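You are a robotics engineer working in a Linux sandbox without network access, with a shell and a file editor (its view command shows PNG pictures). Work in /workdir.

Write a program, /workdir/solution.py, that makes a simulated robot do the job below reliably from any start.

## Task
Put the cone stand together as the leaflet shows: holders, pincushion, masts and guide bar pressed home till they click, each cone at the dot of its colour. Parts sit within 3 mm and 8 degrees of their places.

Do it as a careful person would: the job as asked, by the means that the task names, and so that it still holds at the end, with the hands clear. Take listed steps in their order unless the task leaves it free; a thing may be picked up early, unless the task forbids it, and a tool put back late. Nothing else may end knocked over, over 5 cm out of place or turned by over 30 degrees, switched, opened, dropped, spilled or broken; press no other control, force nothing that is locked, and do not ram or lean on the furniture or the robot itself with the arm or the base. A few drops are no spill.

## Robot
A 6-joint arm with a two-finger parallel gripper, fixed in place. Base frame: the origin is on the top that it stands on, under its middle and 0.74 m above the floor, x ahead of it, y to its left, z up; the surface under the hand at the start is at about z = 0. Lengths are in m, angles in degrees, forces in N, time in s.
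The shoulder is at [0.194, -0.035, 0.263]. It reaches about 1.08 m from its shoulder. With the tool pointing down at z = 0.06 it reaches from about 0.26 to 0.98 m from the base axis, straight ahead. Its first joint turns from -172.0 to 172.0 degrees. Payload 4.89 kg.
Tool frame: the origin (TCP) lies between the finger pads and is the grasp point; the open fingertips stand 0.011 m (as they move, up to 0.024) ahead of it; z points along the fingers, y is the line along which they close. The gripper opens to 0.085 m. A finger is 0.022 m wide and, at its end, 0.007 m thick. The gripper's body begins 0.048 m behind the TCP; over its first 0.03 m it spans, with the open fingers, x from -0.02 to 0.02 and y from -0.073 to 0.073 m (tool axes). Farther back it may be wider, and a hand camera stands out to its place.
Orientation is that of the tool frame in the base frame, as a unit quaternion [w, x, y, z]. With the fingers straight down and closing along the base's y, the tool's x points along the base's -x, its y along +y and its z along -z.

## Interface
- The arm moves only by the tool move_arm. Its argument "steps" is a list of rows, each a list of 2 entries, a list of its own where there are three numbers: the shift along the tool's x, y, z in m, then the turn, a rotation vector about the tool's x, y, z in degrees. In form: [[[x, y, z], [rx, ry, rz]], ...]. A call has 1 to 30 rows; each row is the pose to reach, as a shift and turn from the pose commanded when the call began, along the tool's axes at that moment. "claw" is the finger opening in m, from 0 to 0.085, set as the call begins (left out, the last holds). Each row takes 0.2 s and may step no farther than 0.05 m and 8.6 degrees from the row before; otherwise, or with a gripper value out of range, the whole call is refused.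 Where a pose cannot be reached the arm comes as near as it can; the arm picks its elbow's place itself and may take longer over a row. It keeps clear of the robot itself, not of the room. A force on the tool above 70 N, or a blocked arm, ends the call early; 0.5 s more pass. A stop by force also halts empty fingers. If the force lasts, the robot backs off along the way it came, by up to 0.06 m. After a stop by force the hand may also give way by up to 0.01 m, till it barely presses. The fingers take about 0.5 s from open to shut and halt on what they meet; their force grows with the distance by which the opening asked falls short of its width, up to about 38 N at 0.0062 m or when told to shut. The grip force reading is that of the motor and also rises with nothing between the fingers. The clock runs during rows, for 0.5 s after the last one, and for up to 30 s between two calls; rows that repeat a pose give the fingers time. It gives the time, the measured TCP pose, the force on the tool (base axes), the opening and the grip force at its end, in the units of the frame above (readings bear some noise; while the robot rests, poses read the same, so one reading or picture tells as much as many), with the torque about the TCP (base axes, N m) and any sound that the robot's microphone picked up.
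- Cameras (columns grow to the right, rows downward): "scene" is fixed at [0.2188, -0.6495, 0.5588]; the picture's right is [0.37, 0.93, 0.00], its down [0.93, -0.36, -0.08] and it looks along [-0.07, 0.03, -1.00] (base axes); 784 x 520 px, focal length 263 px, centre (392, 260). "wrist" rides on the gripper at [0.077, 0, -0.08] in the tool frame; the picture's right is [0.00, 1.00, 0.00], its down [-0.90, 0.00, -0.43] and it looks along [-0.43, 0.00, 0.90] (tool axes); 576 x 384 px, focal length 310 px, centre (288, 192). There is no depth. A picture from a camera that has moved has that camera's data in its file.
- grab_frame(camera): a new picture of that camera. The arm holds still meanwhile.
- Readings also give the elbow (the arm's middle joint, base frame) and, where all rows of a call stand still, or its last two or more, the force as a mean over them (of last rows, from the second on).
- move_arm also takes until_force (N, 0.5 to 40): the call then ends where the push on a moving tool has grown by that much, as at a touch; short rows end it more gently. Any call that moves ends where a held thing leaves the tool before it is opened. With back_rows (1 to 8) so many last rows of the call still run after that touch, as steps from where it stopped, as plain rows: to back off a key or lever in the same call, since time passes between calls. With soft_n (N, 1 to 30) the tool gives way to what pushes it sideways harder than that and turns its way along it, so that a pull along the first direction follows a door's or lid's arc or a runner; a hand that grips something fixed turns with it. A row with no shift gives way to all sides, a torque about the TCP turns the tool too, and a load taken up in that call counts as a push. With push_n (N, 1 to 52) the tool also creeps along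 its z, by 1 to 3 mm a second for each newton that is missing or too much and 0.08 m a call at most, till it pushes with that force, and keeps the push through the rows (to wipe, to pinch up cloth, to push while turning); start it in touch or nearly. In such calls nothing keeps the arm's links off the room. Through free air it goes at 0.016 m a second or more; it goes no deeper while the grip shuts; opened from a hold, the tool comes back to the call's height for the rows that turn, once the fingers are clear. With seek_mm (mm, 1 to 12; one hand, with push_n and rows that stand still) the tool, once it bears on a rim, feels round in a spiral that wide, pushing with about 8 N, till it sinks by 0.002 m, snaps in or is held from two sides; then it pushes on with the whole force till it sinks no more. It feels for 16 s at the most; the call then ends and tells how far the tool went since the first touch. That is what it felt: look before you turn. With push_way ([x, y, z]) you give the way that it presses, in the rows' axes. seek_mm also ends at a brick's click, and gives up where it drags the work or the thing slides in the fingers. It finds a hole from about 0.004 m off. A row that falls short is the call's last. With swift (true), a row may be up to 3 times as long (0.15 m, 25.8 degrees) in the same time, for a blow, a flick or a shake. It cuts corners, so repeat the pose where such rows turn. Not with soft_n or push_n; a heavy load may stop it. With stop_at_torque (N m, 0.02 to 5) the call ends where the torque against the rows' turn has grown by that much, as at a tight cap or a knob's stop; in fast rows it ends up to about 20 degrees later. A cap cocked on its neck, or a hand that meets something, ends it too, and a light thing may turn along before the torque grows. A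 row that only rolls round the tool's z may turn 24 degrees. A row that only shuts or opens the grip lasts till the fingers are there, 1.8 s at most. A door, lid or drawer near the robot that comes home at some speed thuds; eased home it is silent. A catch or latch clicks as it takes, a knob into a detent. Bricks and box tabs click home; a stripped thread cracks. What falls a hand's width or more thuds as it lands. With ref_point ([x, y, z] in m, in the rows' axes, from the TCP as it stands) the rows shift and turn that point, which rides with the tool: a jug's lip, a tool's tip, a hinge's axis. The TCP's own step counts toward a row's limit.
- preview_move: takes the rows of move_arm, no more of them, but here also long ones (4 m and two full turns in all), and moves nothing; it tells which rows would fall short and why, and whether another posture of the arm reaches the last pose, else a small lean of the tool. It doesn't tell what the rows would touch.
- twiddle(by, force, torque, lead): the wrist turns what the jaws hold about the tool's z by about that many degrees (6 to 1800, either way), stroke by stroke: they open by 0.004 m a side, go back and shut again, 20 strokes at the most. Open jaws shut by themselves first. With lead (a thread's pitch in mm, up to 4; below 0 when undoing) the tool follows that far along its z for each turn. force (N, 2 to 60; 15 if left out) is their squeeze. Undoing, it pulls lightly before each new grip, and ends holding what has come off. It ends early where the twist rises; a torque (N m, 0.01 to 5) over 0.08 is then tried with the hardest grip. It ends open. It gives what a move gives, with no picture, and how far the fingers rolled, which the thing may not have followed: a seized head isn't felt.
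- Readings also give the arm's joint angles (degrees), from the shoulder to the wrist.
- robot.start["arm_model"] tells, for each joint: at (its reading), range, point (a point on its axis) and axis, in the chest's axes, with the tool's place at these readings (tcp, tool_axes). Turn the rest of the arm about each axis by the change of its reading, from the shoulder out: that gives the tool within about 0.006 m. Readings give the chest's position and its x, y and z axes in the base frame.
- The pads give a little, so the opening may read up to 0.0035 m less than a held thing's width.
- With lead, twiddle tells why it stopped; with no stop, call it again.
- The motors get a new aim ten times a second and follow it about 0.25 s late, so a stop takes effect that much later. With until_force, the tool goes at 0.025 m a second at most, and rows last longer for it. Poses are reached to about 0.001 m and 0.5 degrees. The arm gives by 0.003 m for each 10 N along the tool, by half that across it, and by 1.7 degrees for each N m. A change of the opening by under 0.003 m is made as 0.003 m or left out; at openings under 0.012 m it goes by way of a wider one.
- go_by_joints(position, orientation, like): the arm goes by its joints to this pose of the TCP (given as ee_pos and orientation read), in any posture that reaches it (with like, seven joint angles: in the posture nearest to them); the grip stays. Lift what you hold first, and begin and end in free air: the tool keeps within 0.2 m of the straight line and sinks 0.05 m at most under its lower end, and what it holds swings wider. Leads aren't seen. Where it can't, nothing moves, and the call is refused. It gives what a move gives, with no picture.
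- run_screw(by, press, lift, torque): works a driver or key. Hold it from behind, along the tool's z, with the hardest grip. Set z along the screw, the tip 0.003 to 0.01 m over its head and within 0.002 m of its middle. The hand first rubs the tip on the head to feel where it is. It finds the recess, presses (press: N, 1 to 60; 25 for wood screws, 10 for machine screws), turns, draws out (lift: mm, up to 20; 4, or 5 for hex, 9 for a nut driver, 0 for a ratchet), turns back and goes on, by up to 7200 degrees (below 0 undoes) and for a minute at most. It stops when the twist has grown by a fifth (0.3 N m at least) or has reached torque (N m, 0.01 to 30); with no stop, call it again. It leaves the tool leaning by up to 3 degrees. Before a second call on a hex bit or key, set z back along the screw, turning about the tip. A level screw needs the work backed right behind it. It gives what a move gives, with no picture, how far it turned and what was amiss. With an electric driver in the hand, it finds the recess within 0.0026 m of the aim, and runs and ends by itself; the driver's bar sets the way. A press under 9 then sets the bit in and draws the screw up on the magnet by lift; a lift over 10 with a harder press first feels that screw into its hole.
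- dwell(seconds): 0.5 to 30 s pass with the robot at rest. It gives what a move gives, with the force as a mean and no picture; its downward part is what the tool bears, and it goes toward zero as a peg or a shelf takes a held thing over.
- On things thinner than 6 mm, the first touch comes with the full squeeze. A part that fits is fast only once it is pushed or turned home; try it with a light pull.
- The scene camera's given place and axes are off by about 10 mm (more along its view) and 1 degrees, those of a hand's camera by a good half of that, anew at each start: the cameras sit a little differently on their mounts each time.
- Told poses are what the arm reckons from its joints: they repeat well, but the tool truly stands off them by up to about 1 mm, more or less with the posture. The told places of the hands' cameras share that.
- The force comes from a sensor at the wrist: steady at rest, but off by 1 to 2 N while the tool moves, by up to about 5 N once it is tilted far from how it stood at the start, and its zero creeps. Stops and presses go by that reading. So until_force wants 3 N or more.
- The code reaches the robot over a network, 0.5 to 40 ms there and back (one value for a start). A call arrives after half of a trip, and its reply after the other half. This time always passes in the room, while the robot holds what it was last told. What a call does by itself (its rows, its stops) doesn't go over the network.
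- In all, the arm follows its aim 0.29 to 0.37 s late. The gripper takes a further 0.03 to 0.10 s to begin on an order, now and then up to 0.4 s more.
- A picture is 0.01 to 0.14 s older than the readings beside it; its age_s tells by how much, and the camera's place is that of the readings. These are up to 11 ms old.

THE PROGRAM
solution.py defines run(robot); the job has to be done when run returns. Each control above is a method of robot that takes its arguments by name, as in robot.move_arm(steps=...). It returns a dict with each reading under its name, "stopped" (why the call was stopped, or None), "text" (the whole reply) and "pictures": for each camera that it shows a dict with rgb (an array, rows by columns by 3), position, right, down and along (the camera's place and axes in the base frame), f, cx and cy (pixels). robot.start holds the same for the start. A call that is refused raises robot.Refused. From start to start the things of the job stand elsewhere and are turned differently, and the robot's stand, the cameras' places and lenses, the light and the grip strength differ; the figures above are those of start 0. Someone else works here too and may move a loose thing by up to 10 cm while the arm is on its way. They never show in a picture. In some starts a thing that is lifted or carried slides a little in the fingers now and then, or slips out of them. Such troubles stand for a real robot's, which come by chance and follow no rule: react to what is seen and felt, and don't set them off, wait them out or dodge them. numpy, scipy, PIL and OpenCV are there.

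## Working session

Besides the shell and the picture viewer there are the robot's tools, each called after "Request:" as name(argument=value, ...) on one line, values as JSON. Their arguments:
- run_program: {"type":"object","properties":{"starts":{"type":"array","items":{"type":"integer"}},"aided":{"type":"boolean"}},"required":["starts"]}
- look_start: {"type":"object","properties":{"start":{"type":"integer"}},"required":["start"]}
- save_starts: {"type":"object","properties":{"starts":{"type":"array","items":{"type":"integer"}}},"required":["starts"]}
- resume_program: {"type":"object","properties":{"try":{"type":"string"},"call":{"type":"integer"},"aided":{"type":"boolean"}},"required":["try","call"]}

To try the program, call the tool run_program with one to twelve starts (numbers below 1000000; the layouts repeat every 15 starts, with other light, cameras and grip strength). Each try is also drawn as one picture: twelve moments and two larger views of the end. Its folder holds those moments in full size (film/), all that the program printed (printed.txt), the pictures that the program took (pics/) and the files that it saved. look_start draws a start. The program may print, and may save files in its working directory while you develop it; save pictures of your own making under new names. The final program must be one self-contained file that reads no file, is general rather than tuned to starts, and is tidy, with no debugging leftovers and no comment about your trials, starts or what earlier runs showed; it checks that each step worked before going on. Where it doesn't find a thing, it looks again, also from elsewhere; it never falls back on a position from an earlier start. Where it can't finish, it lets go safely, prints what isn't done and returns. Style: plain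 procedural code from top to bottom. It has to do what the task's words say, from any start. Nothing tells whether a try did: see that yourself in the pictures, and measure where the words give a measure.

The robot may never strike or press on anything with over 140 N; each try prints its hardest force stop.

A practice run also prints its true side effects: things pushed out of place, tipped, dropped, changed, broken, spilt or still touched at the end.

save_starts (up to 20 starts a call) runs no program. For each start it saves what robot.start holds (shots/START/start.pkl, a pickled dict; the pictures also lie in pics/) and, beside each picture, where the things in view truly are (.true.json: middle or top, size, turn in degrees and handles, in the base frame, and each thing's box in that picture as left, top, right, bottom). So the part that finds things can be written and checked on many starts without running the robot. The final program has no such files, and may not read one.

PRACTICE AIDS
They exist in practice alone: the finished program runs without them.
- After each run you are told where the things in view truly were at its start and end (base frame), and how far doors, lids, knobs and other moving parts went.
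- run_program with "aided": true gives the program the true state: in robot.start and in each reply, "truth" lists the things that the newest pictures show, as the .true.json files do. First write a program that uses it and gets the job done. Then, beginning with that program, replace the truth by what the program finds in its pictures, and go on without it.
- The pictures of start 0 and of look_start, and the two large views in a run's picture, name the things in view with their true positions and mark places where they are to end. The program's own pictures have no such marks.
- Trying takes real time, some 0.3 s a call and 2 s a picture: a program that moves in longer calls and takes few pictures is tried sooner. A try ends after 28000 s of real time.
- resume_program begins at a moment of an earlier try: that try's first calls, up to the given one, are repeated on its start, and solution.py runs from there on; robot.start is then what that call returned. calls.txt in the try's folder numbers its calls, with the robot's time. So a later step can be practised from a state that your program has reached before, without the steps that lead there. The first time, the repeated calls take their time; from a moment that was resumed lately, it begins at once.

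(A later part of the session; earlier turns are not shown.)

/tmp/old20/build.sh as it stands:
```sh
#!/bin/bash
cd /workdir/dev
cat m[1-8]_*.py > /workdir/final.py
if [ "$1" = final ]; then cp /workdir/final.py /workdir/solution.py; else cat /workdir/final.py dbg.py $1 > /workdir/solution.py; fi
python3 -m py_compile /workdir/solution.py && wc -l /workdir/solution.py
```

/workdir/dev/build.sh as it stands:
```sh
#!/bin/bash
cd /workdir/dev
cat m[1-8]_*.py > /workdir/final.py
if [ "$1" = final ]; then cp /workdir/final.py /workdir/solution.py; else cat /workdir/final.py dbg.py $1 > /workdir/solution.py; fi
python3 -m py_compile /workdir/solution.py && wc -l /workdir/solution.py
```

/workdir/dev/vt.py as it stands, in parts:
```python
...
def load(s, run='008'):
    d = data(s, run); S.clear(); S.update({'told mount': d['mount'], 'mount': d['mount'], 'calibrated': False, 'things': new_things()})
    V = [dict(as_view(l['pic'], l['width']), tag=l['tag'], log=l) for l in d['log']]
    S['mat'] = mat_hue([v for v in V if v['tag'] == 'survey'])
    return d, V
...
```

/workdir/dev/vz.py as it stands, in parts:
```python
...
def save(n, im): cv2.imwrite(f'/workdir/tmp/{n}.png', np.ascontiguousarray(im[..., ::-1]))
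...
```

```bash
cd /workdir/dev; cp /workdir/solution.py /workdir/dev/clean_043.py; cat dbg.py; cat lg.sh; ./build.sh; sed -n 150,410p /workdir/runs/043_start214/calls.txt | awk '{printf "%s:%s:%s ", $1,$2,substr($4,1,1)}'
```

```text
# ======================= DEBUG WRAPPER (practice only)
import pickle, time as _time, sys as _sys
np.set_printoptions(suppress=True, linewidth=220, precision=4)
_log = open('log.txt', 'w', buffering=1); _st = open('states.pkl', 'wb'); _D = dict(call=0, truth=[], t=0, depth=0)
def L(*a): print('%4d %5.0f ' % (_D['call'], _D['t']) + '  ' * _D['depth'], *a, file=_log)
def _tname(t): return {'holder': 'cone holder', 'cone': t.get('colour', '') + ' overlock', 'base': 'stand base'}.get(t['shape'], t['shape'])
def _cmp(t, T=None):
    T = t['T'] if T is None else T
    if T is None: return 'T=None'
    m = apply(T, bounds(t['shape'])[1]); s = 'at %s tilt %.0f' % (np.round(m, 3), tilt_of(T))
    c = [u for u in _D['truth'] if _tname(t) in u['name']]
    if not c: return s
    u = min(c, key=lambda u: np.linalg.norm(m - u['centre']))
    s += ' err %s tilt %.1f/%d' % (np.round((m - u['centre']) * 1000, 1), tilt_of(T), u['tilt'])
    if not is_round(t['shape']): s += ' yaw %.1f' % ((heading(T[:3, 0]) - u['yaw'] + 90) % 180 - 90)
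    return s
class _Spy:
    def __init__(s, r): s.r = r; s.start = r.start; s.Refused = r.Refused
    def __getattr__(s, name):
        def call(**k):
            r = getattr(s.r, name)(**k); _D['call'] += 1; _D['t'] = r.get('time_s', _D['t'])
            if name == 'grab_frame':
                _D['truth'] = r.get('truth') or []
                pickle.dump(dict(call=_D['call'], mount=S['mount'], told=S['told mount'], width=S['width'], mat=S.get('mat'), table=(S.get('table'), S.get('table box')), things=S['things'], held=S['held'], truth=_D['truth'], cal=S['calibrated'],
                                 where=[f.f_code.co_name for f in _frames()], pic={k: v for k, v in r['pictures']['wrist'].items() if k != 'rgb'}), _st); _st.flush()
            else:
                o = {a: round(float(b), 4) for a, b in k.items() if a not in ('steps', 'push_way')}
                extra = [l[:150] for l in r['text'].split('\n') if l.startswith(('heard', 'out of', 'the tool went', 'stopped')) or 'leant' in l]
                if o or extra: L('.', o, np.round(r['ee_pos'], 4), 'F', np.round(r['wrist_force'], 1), 'w', r['grip_width'], *[e.replace('the force on the tool changed by as much as was asked', 'touch').split('; the commanded')[0] for e in extra])
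            return r
        return call
def _frames():
    f = _sys._getframe()
    while f:
        if not f.f_code.co_name.startswith(('_', 'call', 'wrapped', '<')): yield f
        f = f.f_back
def _wrap(name, pre=None, post=None):
    f = globals()[name]
    def wrapped(*a, **k):
        if pre: L(name, pre(*a))
        _D['depth'] += 1
        try: r = f(*a, **k)
        except Trouble as e:
            if not hasattr(e, 'told'): e.told = 1; L('TROUBLE in', name, e)
            raise
        finally: _D['depth'] -= 1
        if post: L(name, '->', post(r, *a))
        return r
    globals()[name] = wrapped
_nm = lambda p, *a: p['name']
_tl = lambda T: round(angle(T[:3, 2], -UP))
_wrap('advance', lambda p: '==== %s (failures %d)' % (p['name'], p['failures']))
_wrap('study', None, lambda r, p: p['name'] + ' ' + _cmp(p))
_wrap('survey', lambda *a: str(a))
_wrap('measure_base', None, lambda r, v: _cmp(named('base')) + ' marks %.2f' % support(named('base'), r, ['marks']) + ' mount %s' % ((S['mount'] - S['told mount'])[:3, 3] * 1000))
_wrap('learn_table', None, lambda r, v: str(S['dots']) + ''.join('\n            %-12s %s' % (t['name'], _cmp(t).split(' err')[0]) for t in S['things'][1:]))
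_wrap('take', lambda p, T, G, w, o: '%s tool tilt %d at %s open %.3f gap %.1f excess %.0f q %s' % (p['name'], _tl(T @ G), np.round(apply(G, UP * fingertip(w)) * 1000), o, 1000 * clearance(T @ G, o, [p])[0], 1000 * excess(T @ G, o)[0], np.round(joints(T @ G))))
_wrap('put_in', _nm, lambda r, p: 'done')
_wrap('put_down', _nm, lambda r, p, *a: _cmp(p).split(' err')[0])
_wrap('press', _nm)
_wrap('line_up', None, lambda r, p: 'home %s tilt %d' % (r[1][:3, 3], _tl(r[1])))
_wrap('in_place', None, lambda r, p, v: '%s %s support %.2f' % (p['name'], r, support(p, v)) + ' ' + _cmp(p))
_wrap('base_stayed', None, lambda r, v: '%s %s' % (r, _cmp(named('base'))) + ' xy %s' % (named('base')['T'][:2, 3] * 1000))
_wrap('recover', lambda: '')
_wrap('put_down_by_touch', _nm)
_wrap('check_base', lambda: '')
_wrap('in_the_way', None, lambda r, p, f, l: '%s %s %s' % (r and r['name'], f.__name__, l))
_wrap('all_there', None, lambda r: r)
_check_grip = check_grip
def check_grip(view):
    p = S['held']; g = p['grip']; _check_grip(view); d = p['grip'] @ inverse(g); c = bounds(p['shape'])[1]
    v = dict(view, clear=clear_of_fingers(view, S['width']), maps={})
    L('check_grip shift', np.round((apply(p['grip'], c) - apply(g, c)) * 1000, 1), 'turn', np.round(np.degrees(to_rotvec(d[:3, :3])), 1), 'support %.2f' % support(dict(p, T=view['tool'] @ p['grip']), [v]), _cmp(p, view['tool'] @ p['grip']))
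_run = run
def run(robot):
    t0 = _time.process_time()
    _run(_Spy(robot))
    print('calls', _D['call'], 'robot time', _D['t'], 'cpu %.0f' % (_time.process_time() - t0))
#!/bin/bash
# lg.sh run from to
sed -E "s/np.int64//; s/, 'push_way': [^}]*//; s/ +/ /g" /workdir/runs/$1/log.txt | grep -v "^ [0-9]* [0-9]* \. {'claw': 0.0[0-9]*} [^a-z]*F [^a-z]*w [0-9.]*$" | awk -v a=${2:-0} -v b=${3:-99999} '$1+0>=a && $1+0<=b' | cut -c1-${4:-190}
1794 /workdir/solution.py
150:381.6:m 151:381.6:g 152:385.1:m 153:386.2:m 154:387.3:m 155:388.5:m 156:394.9:m 157:398.3:m 158:401.7:m 159:401.8:g 160:405.1:m 161:405.1:g 162:409.2:m 163:409.2:g 164:412.2:m 165:412.2:g 166:415.1:m 167:415.1:g 168:421.8:m 169:421.9:g 170:425.1:m 171:425.2:g 172:428.6:m 173:428.7:g 174:433.4:m 175:433.4:g 176:436.3:m 177:436.3:g 178:439.8:m 179:439.8:g 180:443.1:m 181:443.2:g 182:449.2:m 183:449.3:g 184:453.4:m 185:453.4:g 186:459.5:m 187:465.5:m 188:465.6:g 189:468.5:m 190:468.5:g 191:472.6:m 192:472.6:g 193:475.8:m 194:475.8:g 195:479.7:m 196:479.7:g 197:483.2:m 198:483.3:g 199:486.3:m 200:486.4:g 201:490.1:m 202:490.1:g 203:494.2:m 204:494.2:g 205:497.5:m 206:497.5:g 207:502.2:m 208:502.3:g 209:504.9:m 210:505.0:g 211:510.1:m 212:510.1:g 213:512.2:m 214:516.6:m 215:516.6:g 216:520.5:m 217:524.4:m 218:524.4:g 219:530.3:m 220:535.8:m 221:535.8:g 222:539.5:m 223:540.6:m 224:541.6:m 225:542.9:m 226:545.7:m 227:548.7:m 228:553.0:m 229:553.0:g 230:558.1:m 231:558.1:g 232:562.8:m 233:567.5:m 234:572.1:m 235:572.1:g 236:576.4:m 237:576.5:g 238:580.4:m 239:580.4:g 240:586.7:m 241:586.7:g 242:589.8:m 243:589.8:g 244:593.8:m 245:593.8:g 246:597.1:m 247:597.1:g 248:600.4:m 249:600.5:g 250:604.8:m 251:604.8:g 252:608.9:m 253:608.9:g 254:613.2:m 255:613.2:g 256:617.7:m 257:617.7:g 258:620.8:m 259:620.9:g 260:624.1:m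 261:624.2:g 262:630.0:m 263:630.1:g 264:633.5:m 265:633.5:g 266:637.2:m 267:637.2:g 268:641.7:m 269:641.7:g 270:647.8:m 271:647.8:g 272:651.5:m 273:651.6:g 274:657.0:m 275:657.1:g 276:660.6:m 277:660.6:g 278:663.3:m 279:663.3:g 280:666.8:m 281:666.8:g 282:672.1:m 283:677.4:m 284:677.4:g 285:679.5:m 286:685.6:m 287:687.3:m 288:687.4:g 289:692.0:m 290:692.1:g 291:694.7:m 292:699.5:m 293:699.6:g 294:703.2:m 295:704.3:m 296:705.4:m 297:706.6:m 298:712.5:m 299:712.5:g 300:714.2:m 301:717.1:m 302:718.4:m 303:719.6:m 304:720.9:m 305:722.2:m 306:723.4:m 307:724.7:m 308:726.2:m 309:728.2:m 310:731.9:m 311:731.9:g 312:735.8:m 313:739.7:m 314:739.7:g 315:742.6:m 316:742.6:g 317:745.8:m 318:745.9:g 319:749.5:m 320:749.6:g 321:754.7:m 322:754.7:g 323:759.8:m 324:764.9:m 325:764.9:g 326:768.4:m 327:768.4:g 328:771.1:m 329:771.1:g 330:774.4:m 331:774.4:g 332:780.7:m 333:780.8:g 334:785.6:m 335:785.7:g 336:789.0:m 337:789.0:g 338:793.1:m 339:797.1:m 340:797.2:g 341:802.3:m 342:802.3:g 343:807.2:m 344:807.2:g 345:811.1:m 346:811.1:g 347:814.5:m 348:814.6:g 349:820.5:m 350:820.5:g 351:823.2:m 352:823.2:g 353:828.5:m 354:828.5:g 355:835.0:m 356:835.1:g 357:838.6:m 358:838.6:g 359:841.9:m 360:841.9:g 361:844.8:m 362:844.8:g 363:848.7:m 364:848.8:g 365:853.2:m 366:853.3:g 367:855.4:m 368:858.4:m 369:858.4:g 370:861.1:m 371:861.1:g 372:863.6:m 373:863.6:g 374:866.7:m 375:866.8:g 376:870.2:m 377:870.3:g 378:874.8:m 379:874.8:g 380:878.7:m 381:878.7:g 382:882.6:m 383:882.6:g 384:888.9:m 385:889.0:g 386:892.2:m 387:892.3:g 388:895.2:m 389:895.3:g 390:898.8:m 391:898.8:g 392:902.7:m 393:906.6:m 394:906.6:g 395:911.7:m 396:911.7:g 397:914.4:m 398:914.4:g 399:917.1:m 400:917.1:g 401:922.0:m 402:922.1:g 403:925.5:m 404:925.6:g 405:928.7:m 406:928.7:g 407:932.8:m 408:937.0:m 409:937.0:g 410:940.0:m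 
```

Request:
run_program(starts=[214], aided=true)

```text
start 214: the program ran to its end; ended at 926 s after 435 calls; force stops 0; side effects: none; picture: runs/044_start214/film.png
truly, at the start (base frame, m): cone stand base middle [0.334, -0.475, 0.042], turned 10.0 degrees; red overlock cone middle [0.16, -0.717, 0.058], turned 180.0 degrees; yellow overlock cone middle [0.235, -0.813, 0.058], turned 180.0 degrees; green overlock cone middle [0.131, -0.828, 0.058], turned -61.0 degrees; blue overlock cone middle [0.229, -0.692, 0.058], turned 82.0 degrees; cone holder middle [0.352, -0.854, 0.024], turned -99.0 degrees; cone holder middle [0.349, -0.772, 0.024], turned 24.0 degrees; cone holder middle [0.298, -0.831, 0.031], turned 180.0 degrees; cone holder middle [0.298, -0.699, 0.031], turned 180.0 degrees; green lower mast middle [0.229, -0.241, 0.055], turned 176.0 degrees; white upper mast middle [0.237, -0.122, 0.048], turned 176.0 degrees; thread guide bar middle [0.158, -0.176, 0.024], turned 86.0 degrees; pink pincushion middle [0.431, -0.166, 0.021], turned -79.0 degrees; cone stand leaflet middle [-0.013, -0.522, 0.133], turned 89.0 degrees; vinyl record middle [-0.113, -1.14, 0.168], turned 180.0 degrees; vinyl record middle [-0.058, -1.14, 0.168], turned 180.0 degrees
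truly, at the end (base frame, m): cone stand base middle [0.334, -0.475, 0.042], turned 10.0 degrees; red overlock cone middle [0.236, -0.515, 0.071], turned 175.0 degrees; yellow overlock cone middle [0.304, -0.503, 0.071], turned 168.0 degrees; green overlock cone middle [0.372, -0.49, 0.071], turned -25.0 degrees; blue overlock cone middle [0.44, -0.478, 0.071], turned 152.0 degrees; green lower mast middle [0.325, -0.428, 0.074], turned -170.0 degrees; white upper mast middle [0.325, -0.428, 0.152], turned -170.0 degrees; thread guide bar middle [0.325, -0.428, 0.198], turned 10.0 degrees; pink pincushion middle [0.424, -0.414, 0.044], turned 54.0 degrees; cone board middle [0.26, -0.765, 0.005], turned 90.0 degrees; cone stand leaflet middle [-0.013, -0.522, 0.133], turned 89.0 degrees
Trying again: the pincushion slipped out of the fingers.
The cone stand is put together.
calls 435 robot time 925.5 cpu 100
```

```bash
cd /workdir/dev; ./build.sh final; cd /workdir/runs/043_start214; ls pics | head -8; ls pics | tail -4; python3 - <<'E'
import json,glob
import numpy as np
calls=[l.split() for l in open('calls.txt')]
g=[c for c in calls if c[3]=='grab_frame']
fs=sorted(glob.glob('pics/*wrist.json'))
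print(len(g),len(fs))
for c,f in zip(g,fs[len(fs)-len(g):]):
    d=json.load(open(f))
    if int(c[0])>100: print(c[0],c[1],f[5:8],np.round(d['position'],2),np.round(d['along'],1), end=' | ')
E
```

```text
1714 /workdir/solution.py
000_scene.json
000_scene.png
000_wrist.json
000_wrist.png
004_wrist.json
004_wrist.png
006_wrist.json
006_wrist.png
453_wrist.json
453_wrist.png
456_wrist.json
456_wrist.png
152 153
101 255.1 125 [ 0.41 -0.75  0.17] [-0.3 -0.5 -0.8] | 103 259.0 127 [ 0.26 -0.79  0.18] [ 0.5 -0.3 -0.8] | 106 268.8 131 [ 0.37 -0.78  0.19] [-0.1 -0.4 -0.9] | 114 285.9 140 [ 0.52 -0.19  0.15] [ 0.  -0.5 -0.9] | 121 296.3 147 [ 0.52 -0.19  0.19] [ 0.  -0.4 -0.9] | 123 301.0 150 [ 0.64 -0.29  0.17] [-0.6  0.1 -0.8] | 127 321.2 155 [ 0.52 -0.39  0.15] [ 0.   0.7 -0.7] | 134 334.2 162 [ 0.49 -0.38  0.37] [ 0.2  0.3 -0.9] | 136 339.6 165 [ 0.45 -0.14  0.36] [ 0.2 -0.4 -0.9] | 138 345.7 167 [ 0.67 -0.33  0.37] [-0.3  0.1 -0.9] | 141 350.7 170 [ 0.65 -0.26  0.17] [-0.6  0.1 -0.8] | 143 354.6 172 [ 0.57 -0.14  0.17] [-0.2 -0.6 -0.8] | 145 357.0 174 [ 0.58 -0.14  0.17] [-0.2 -0.6 -0.8] | 147 361.0 177 [ 0.65 -0.27  0.17] [-0.6  0.1 -0.8] | 151 381.6 182 [ 0.51 -0.4   0.12] [ 0.1  0.8 -0.5] | 159 401.8 191 [ 0.43 -0.04  0.37] [ 0.2 -0.2 -1. ] | 161 405.1 193 [0.55 0.1  0.36] [-0.1 -0.5 -0.9] | 163 409.2 195 [ 0.69 -0.07  0.36] [-0.5 -0.  -0.9] | 165 412.2 197 [ 0.63 -0.09  0.36] [-0.4 -0.2 -0.9] | 167 415.1 199 [0.49 0.11 0.36] [-0.1 -0.4 -0.9] | 169 421.9 201 [ 0.4  -0.3   0.37] [ 0.3  0.2 -0.9] | 171 425.2 204 [ 0.59 -0.28  0.36] [-0.1  0.4 -0.9] | 173 428.7 206 [ 0.54 -0.17  0.46] [ 0.   0.2 -1. ] | 175 433.4 208 [ 0.28 -0.58  0.46] [ 0.2  0.1 -1. ] | 177 436.3 210 [ 0.46 -0.46  0.46] [ 0.1  0.1 -1. ] | 179 439.8 212 [ 0.41 -0.24  0.46] [ 0.1 -0.1 -1. ] | 181 443.2 214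 [ 0.49 -0.01  0.46] [-0.  -0.1 -1. ] | 183 449.3 217 [ 0.46 -0.65  0.44] [-0.1 -0.4 -0.9] | 185 453.4 219 [ 0.52 -0.79  0.46] [-0.1  0.  -1. ] | 188 465.6 222 [ 0.26 -0.91  0.46] [ 0.   0.2 -1. ] | 190 468.5 224 [ 0.06 -0.85  0.45] [ 0.1  0.2 -1. ] | 192 472.6 226 [ 0.21 -0.46  0.46] [ 0.1  0.2 -1. ] | 194 475.8 229 [ 0.12 -0.47  0.46] [ 0.1  0.1 -1. ] | 196 479.7 231 [ 0.09 -0.88  0.45] [ 0.2  0.2 -1. ] | 198 483.3 233 [ 0.47 -0.85  0.46] [ 0.   0.1 -1. ] | 200 486.4 235 [ 0.27 -0.8   0.45] [ 0.2  0.1 -1. ] | 202 490.1 237 [ 0.33 -0.65  0.45] [ 0.2 -0.2 -0.9] | 204 494.2 239 [ 0.33 -0.24  0.46] [ 0.2 -0.1 -1. ] | 206 497.5 241 [0.35 0.03 0.46] [ 0.1  0.  -1. ] | 208 502.3 244 [ 0.55 -0.06  0.46] [ 0.  -0.1 -1. ] | 210 505.0 246 [ 0.52 -0.23  0.46] [ 0.  -0.1 -1. ] | 212 510.1 248 [ 0.35 -0.41  0.45] [-0.2  0.1 -1. ] | 215 516.6 251 [ 0.37 -0.78  0.22] [-0.1  0.  -1. ] | 218 524.4 254 [ 0.26 -0.69  0.18] [ 0.5 -0.4 -0.8] | 221 535.8 258 [ 0.47 -0.72  0.16] [-0.7 -0.3 -0.7] | 229 553.0 266 [ 0.37 -0.52  0.37] [ 0.2 -0.1 -1. ] | 231 558.1 268 [ 0.39 -0.71  0.36] [ 0.1  0.4 -0.9] | 235 572.1 273 [ 0.56 -0.53  0.37] [-0.3  0.2 -0.9] | 237 576.5 275 [ 0.58 -0.68  0.37] [-0.3  0.1 -0.9] | 239 580.4 277 [ 0.49 -0.39  0.36] [-0.2 -0.4 -0.9] | 241 586.7 279 [ 0.28 -0.56  0.36] [ 0.4  0.1 -0.9] | 243 589.8 281 [ 0.22 -0.77  0.36] [ 0.1  0.4 -0.9] | 245 593.8 284 [ 0.06 -0.89  0.45] [ 0.1  0.2 -1. ] | 247 597.1 286 [ 0.16 -0.8   0.45] [ 0.3  0.  -1. ] | 249 600.5 288 [ 0.39 -0.6   0.46] [ 0.1  0.  -1. ] | 251 604.8 290 [ 0.23 -0.67  0.44] [ 0.1 -0.4 -0.9] | 253 608.9 292 [ 0.19 -0.28  0.45] [ 0.1 -0.3 -1. ] | 255 613.2 294 [ 0.22 -0.49  0.45] [-0.2 -0.1 -1. ] | 257 617.7 296 [ 0.53 -0.14  0.46] [-0.1 -0.1 -1. ] | 259 620.9 298 [0.5  0.05 0.44] [-0.  -0.5 -0.9] | 261 624.2 300 [ 0.65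 -0.03  0.45] [-0.3 -0.2 -0.9] | 263 630.1 303 [ 0.6  -0.7   0.46] [-0.2 -0.  -1. ] | 265 633.5 305 [ 0.61 -0.73  0.46] [-0.1  0.  -1. ] | 267 637.2 307 [ 0.24 -0.78  0.46] [-0.1 -0.  -1. ] | 269 641.7 309 [ 0.42 -0.33  0.46] [-0.1 -0.1 -1. ] | 271 647.8 311 [ 0.45 -0.12  0.46] [ 0.1  0.  -1. ] | 273 651.6 313 [ 0.6  -0.24  0.44] [-0.   0.4 -0.9] | 275 657.1 315 [ 0.07 -0.52  0.46] [ 0.1  0.  -1. ] | 277 660.6 317 [ 0.39 -0.57  0.46] [ 0.1  0.1 -1. ] | 279 663.3 320 [ 0.44 -0.73  0.46] [ 0.1  0.1 -1. ] | 281 666.8 322 [ 0.13 -0.86  0.46] [ 0.1  0.2 -1. ] | 284 677.4 325 [0.56 0.06 0.44] [-0.4 -0.1 -0.9] | 288 687.4 329 [ 0.51 -0.64  0.2 ] [-0.3  0.2 -0.9] | 290 692.1 331 [ 0.49 -0.49  0.17] [-0.2 -0.6 -0.8] | 293 699.6 335 [ 0.51 -0.64  0.19] [-0.4  0.2 -0.9] | 299 712.5 341 [ 0.35 -0.56  0.23] [-0.3  0.3 -0.9] | 311 731.9 353 [ 0.54 -0.59  0.36] [-0.4 -0.1 -0.9] | 314 739.7 357 [ 0.39 -0.53  0.38] [ 0.2 -0.  -1. ] | 316 742.6 359 [ 0.26 -0.67  0.37] [ 0.3  0.2 -0.9] | 318 745.9 361 [ 0.29 -0.6   0.37] [ 0.3  0.1 -0.9] | 320 749.6 363 [ 0.2  -0.39  0.36] [ 0.3 -0.4 -0.9] | 322 754.7 365 [ 0.63 -0.53  0.36] [-0.4 -0.1 -0.9] | 325 764.9 368 [ 0.38 -0.83  0.36] [ 0.2  0.4 -0.9] | 327 768.4 370 [ 0.43 -0.76  0.46] [ 0.1  0.1 -1. ] | 329 771.1 372 [ 0.31 -0.69  0.46] [ 0.2  0.  -1. ] | 331 774.4 374 [ 0.03 -0.84  0.45] [ 0.2  0.2 -1. ] | 333 780.8 377 [ 0.42 -0.28  0.44] [ 0.1  0.4 -0.9] | 335 785.7 379 [ 0.29 -0.23  0.46] [ 0.1 -0.1 -1. ] | 337 789.0 381 [ 0.45 -0.09  0.46] [ 0.1  0.  -1. ] | 340 797.2 384 [ 0.2  -0.35  0.46] [-0.1 -0.1 -1. ] | 342 802.3 386 [ 0.31 -0.46  0.45] [-0.1  0.2 -1. ] | 344 807.2 388 [ 0.22 -0.95  0.46] [-0.1  0.1 -1. ] | 346 811.1 390 [ 0.57 -0.71  0.46] [-0.1  0.  -1. ] | 348 814.6 392 [ 0.63 -0.73  0.45] [-0.2  0.1 -1. ] | 350 820.5 394 [ 0.58 -0.05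  0.45] [-0.2 -0.  -1. ] | 352 823.2 397 [ 0.49 -0.15  0.46] [-0.1 -0.1 -1. ] | 354 828.5 399 [0.4  0.07 0.45] [ 0.3 -0.1 -1. ] | 356 835.1 401 [ 0.21 -0.28  0.46] [ 0.1 -0.1 -1. ] | 358 838.6 403 [ 0.29 -0.6   0.46] [ 0.1 -0.1 -1. ] | 360 841.9 405 [ 0.24 -0.77  0.45] [ 0.3  0.1 -1. ] | 362 844.8 407 [ 0.03 -0.7   0.45] [ 0.3 -0.  -1. ] | 364 848.8 409 [ 0.44 -0.76  0.45] [ 0.2  0.1 -1. ] | 366 853.3 411 [ 0.07 -0.45  0.44] [ 0.4  0.2 -0.9] | 369 858.4 414 [ 0.16 -0.56  0.46] [ 0.2  0.  -1. ] | 371 861.1 416 [ 0.31 -0.63  0.46] [ 0.2  0.1 -1. ] | 373 863.6 418 [ 0.36 -0.77  0.44] [ 0.3  0.3 -0.9] | 375 866.8 421 [ 0.13 -0.87  0.44] [ 0.3  0.3 -0.9] | 377 870.3 423 [-0.01 -0.76  0.46] [ 0.1 -0.1 -1. ] | 379 874.8 425 [ 0.52 -0.64  0.44] [-0.2 -0.3 -0.9] | 381 878.7 427 [ 0.3  -0.3   0.46] [ 0.  -0.1 -1. ] | 383 882.6 429 [ 0.38 -0.04  0.46] [ 0.1  0.  -1. ] | 385 889.0 431 [0.57 0.06 0.44] [-0.3 -0.4 -0.9] | 387 892.3 433 [ 0.57 -0.19  0.45] [-0.3 -0.  -1. ] | 389 895.3 435 [ 0.61 -0.26  0.45] [-0.3 -0.  -1. ] | 391 898.8 437 [0.59 0.11 0.45] [-0.2 -0.2 -0.9] | 394 906.6 440 [ 0.28 -0.48  0.45] [-0.2  0.3 -0.9] | 396 911.7 442 [ 0.21 -0.62  0.46] [-0.1 -0.1 -1. ] | 398 914.4 445 [ 0.36 -0.66  0.46] [-0.1 -0.1 -1. ] | 400 917.1 447 [ 0.52 -0.62  0.45] [-0.2 -0.3 -0.9] | 402 922.1 449 [ 0.29 -0.32  0.45] [ 0.2 -0.1 -1. ] | 404 925.6 451 [ 0.45 -0.27  0.46] [ 0.1  0.1 -1. ] | 406 928.7 453 [ 0.51 -0.03  0.45] [-0.1  0.3 -1. ] | 409 937.0 456 [ 0.3  -0.83  0.46] [ 0.   0.1 -1. ] | 
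```

```bash
cd /workdir/runs/043_start214; python3 - <<'E'
from PIL import Image, ImageDraw
ids=['131','140','147','150','155','162','170','177','182','191','195','204']
W=Image.new('RGB',(4*432,3*288))
for i,n in enumerate(ids):
    im=Image.open(f'pics/{n}_wrist.png').resize((432,288)); ImageDraw.Draw(im).text((3,3),n,fill=(255,255,0)); W.paste(im,(i%4*432,i//4*288))
W.save('/tmp/m.png')
E
```

```text
(no output)
```

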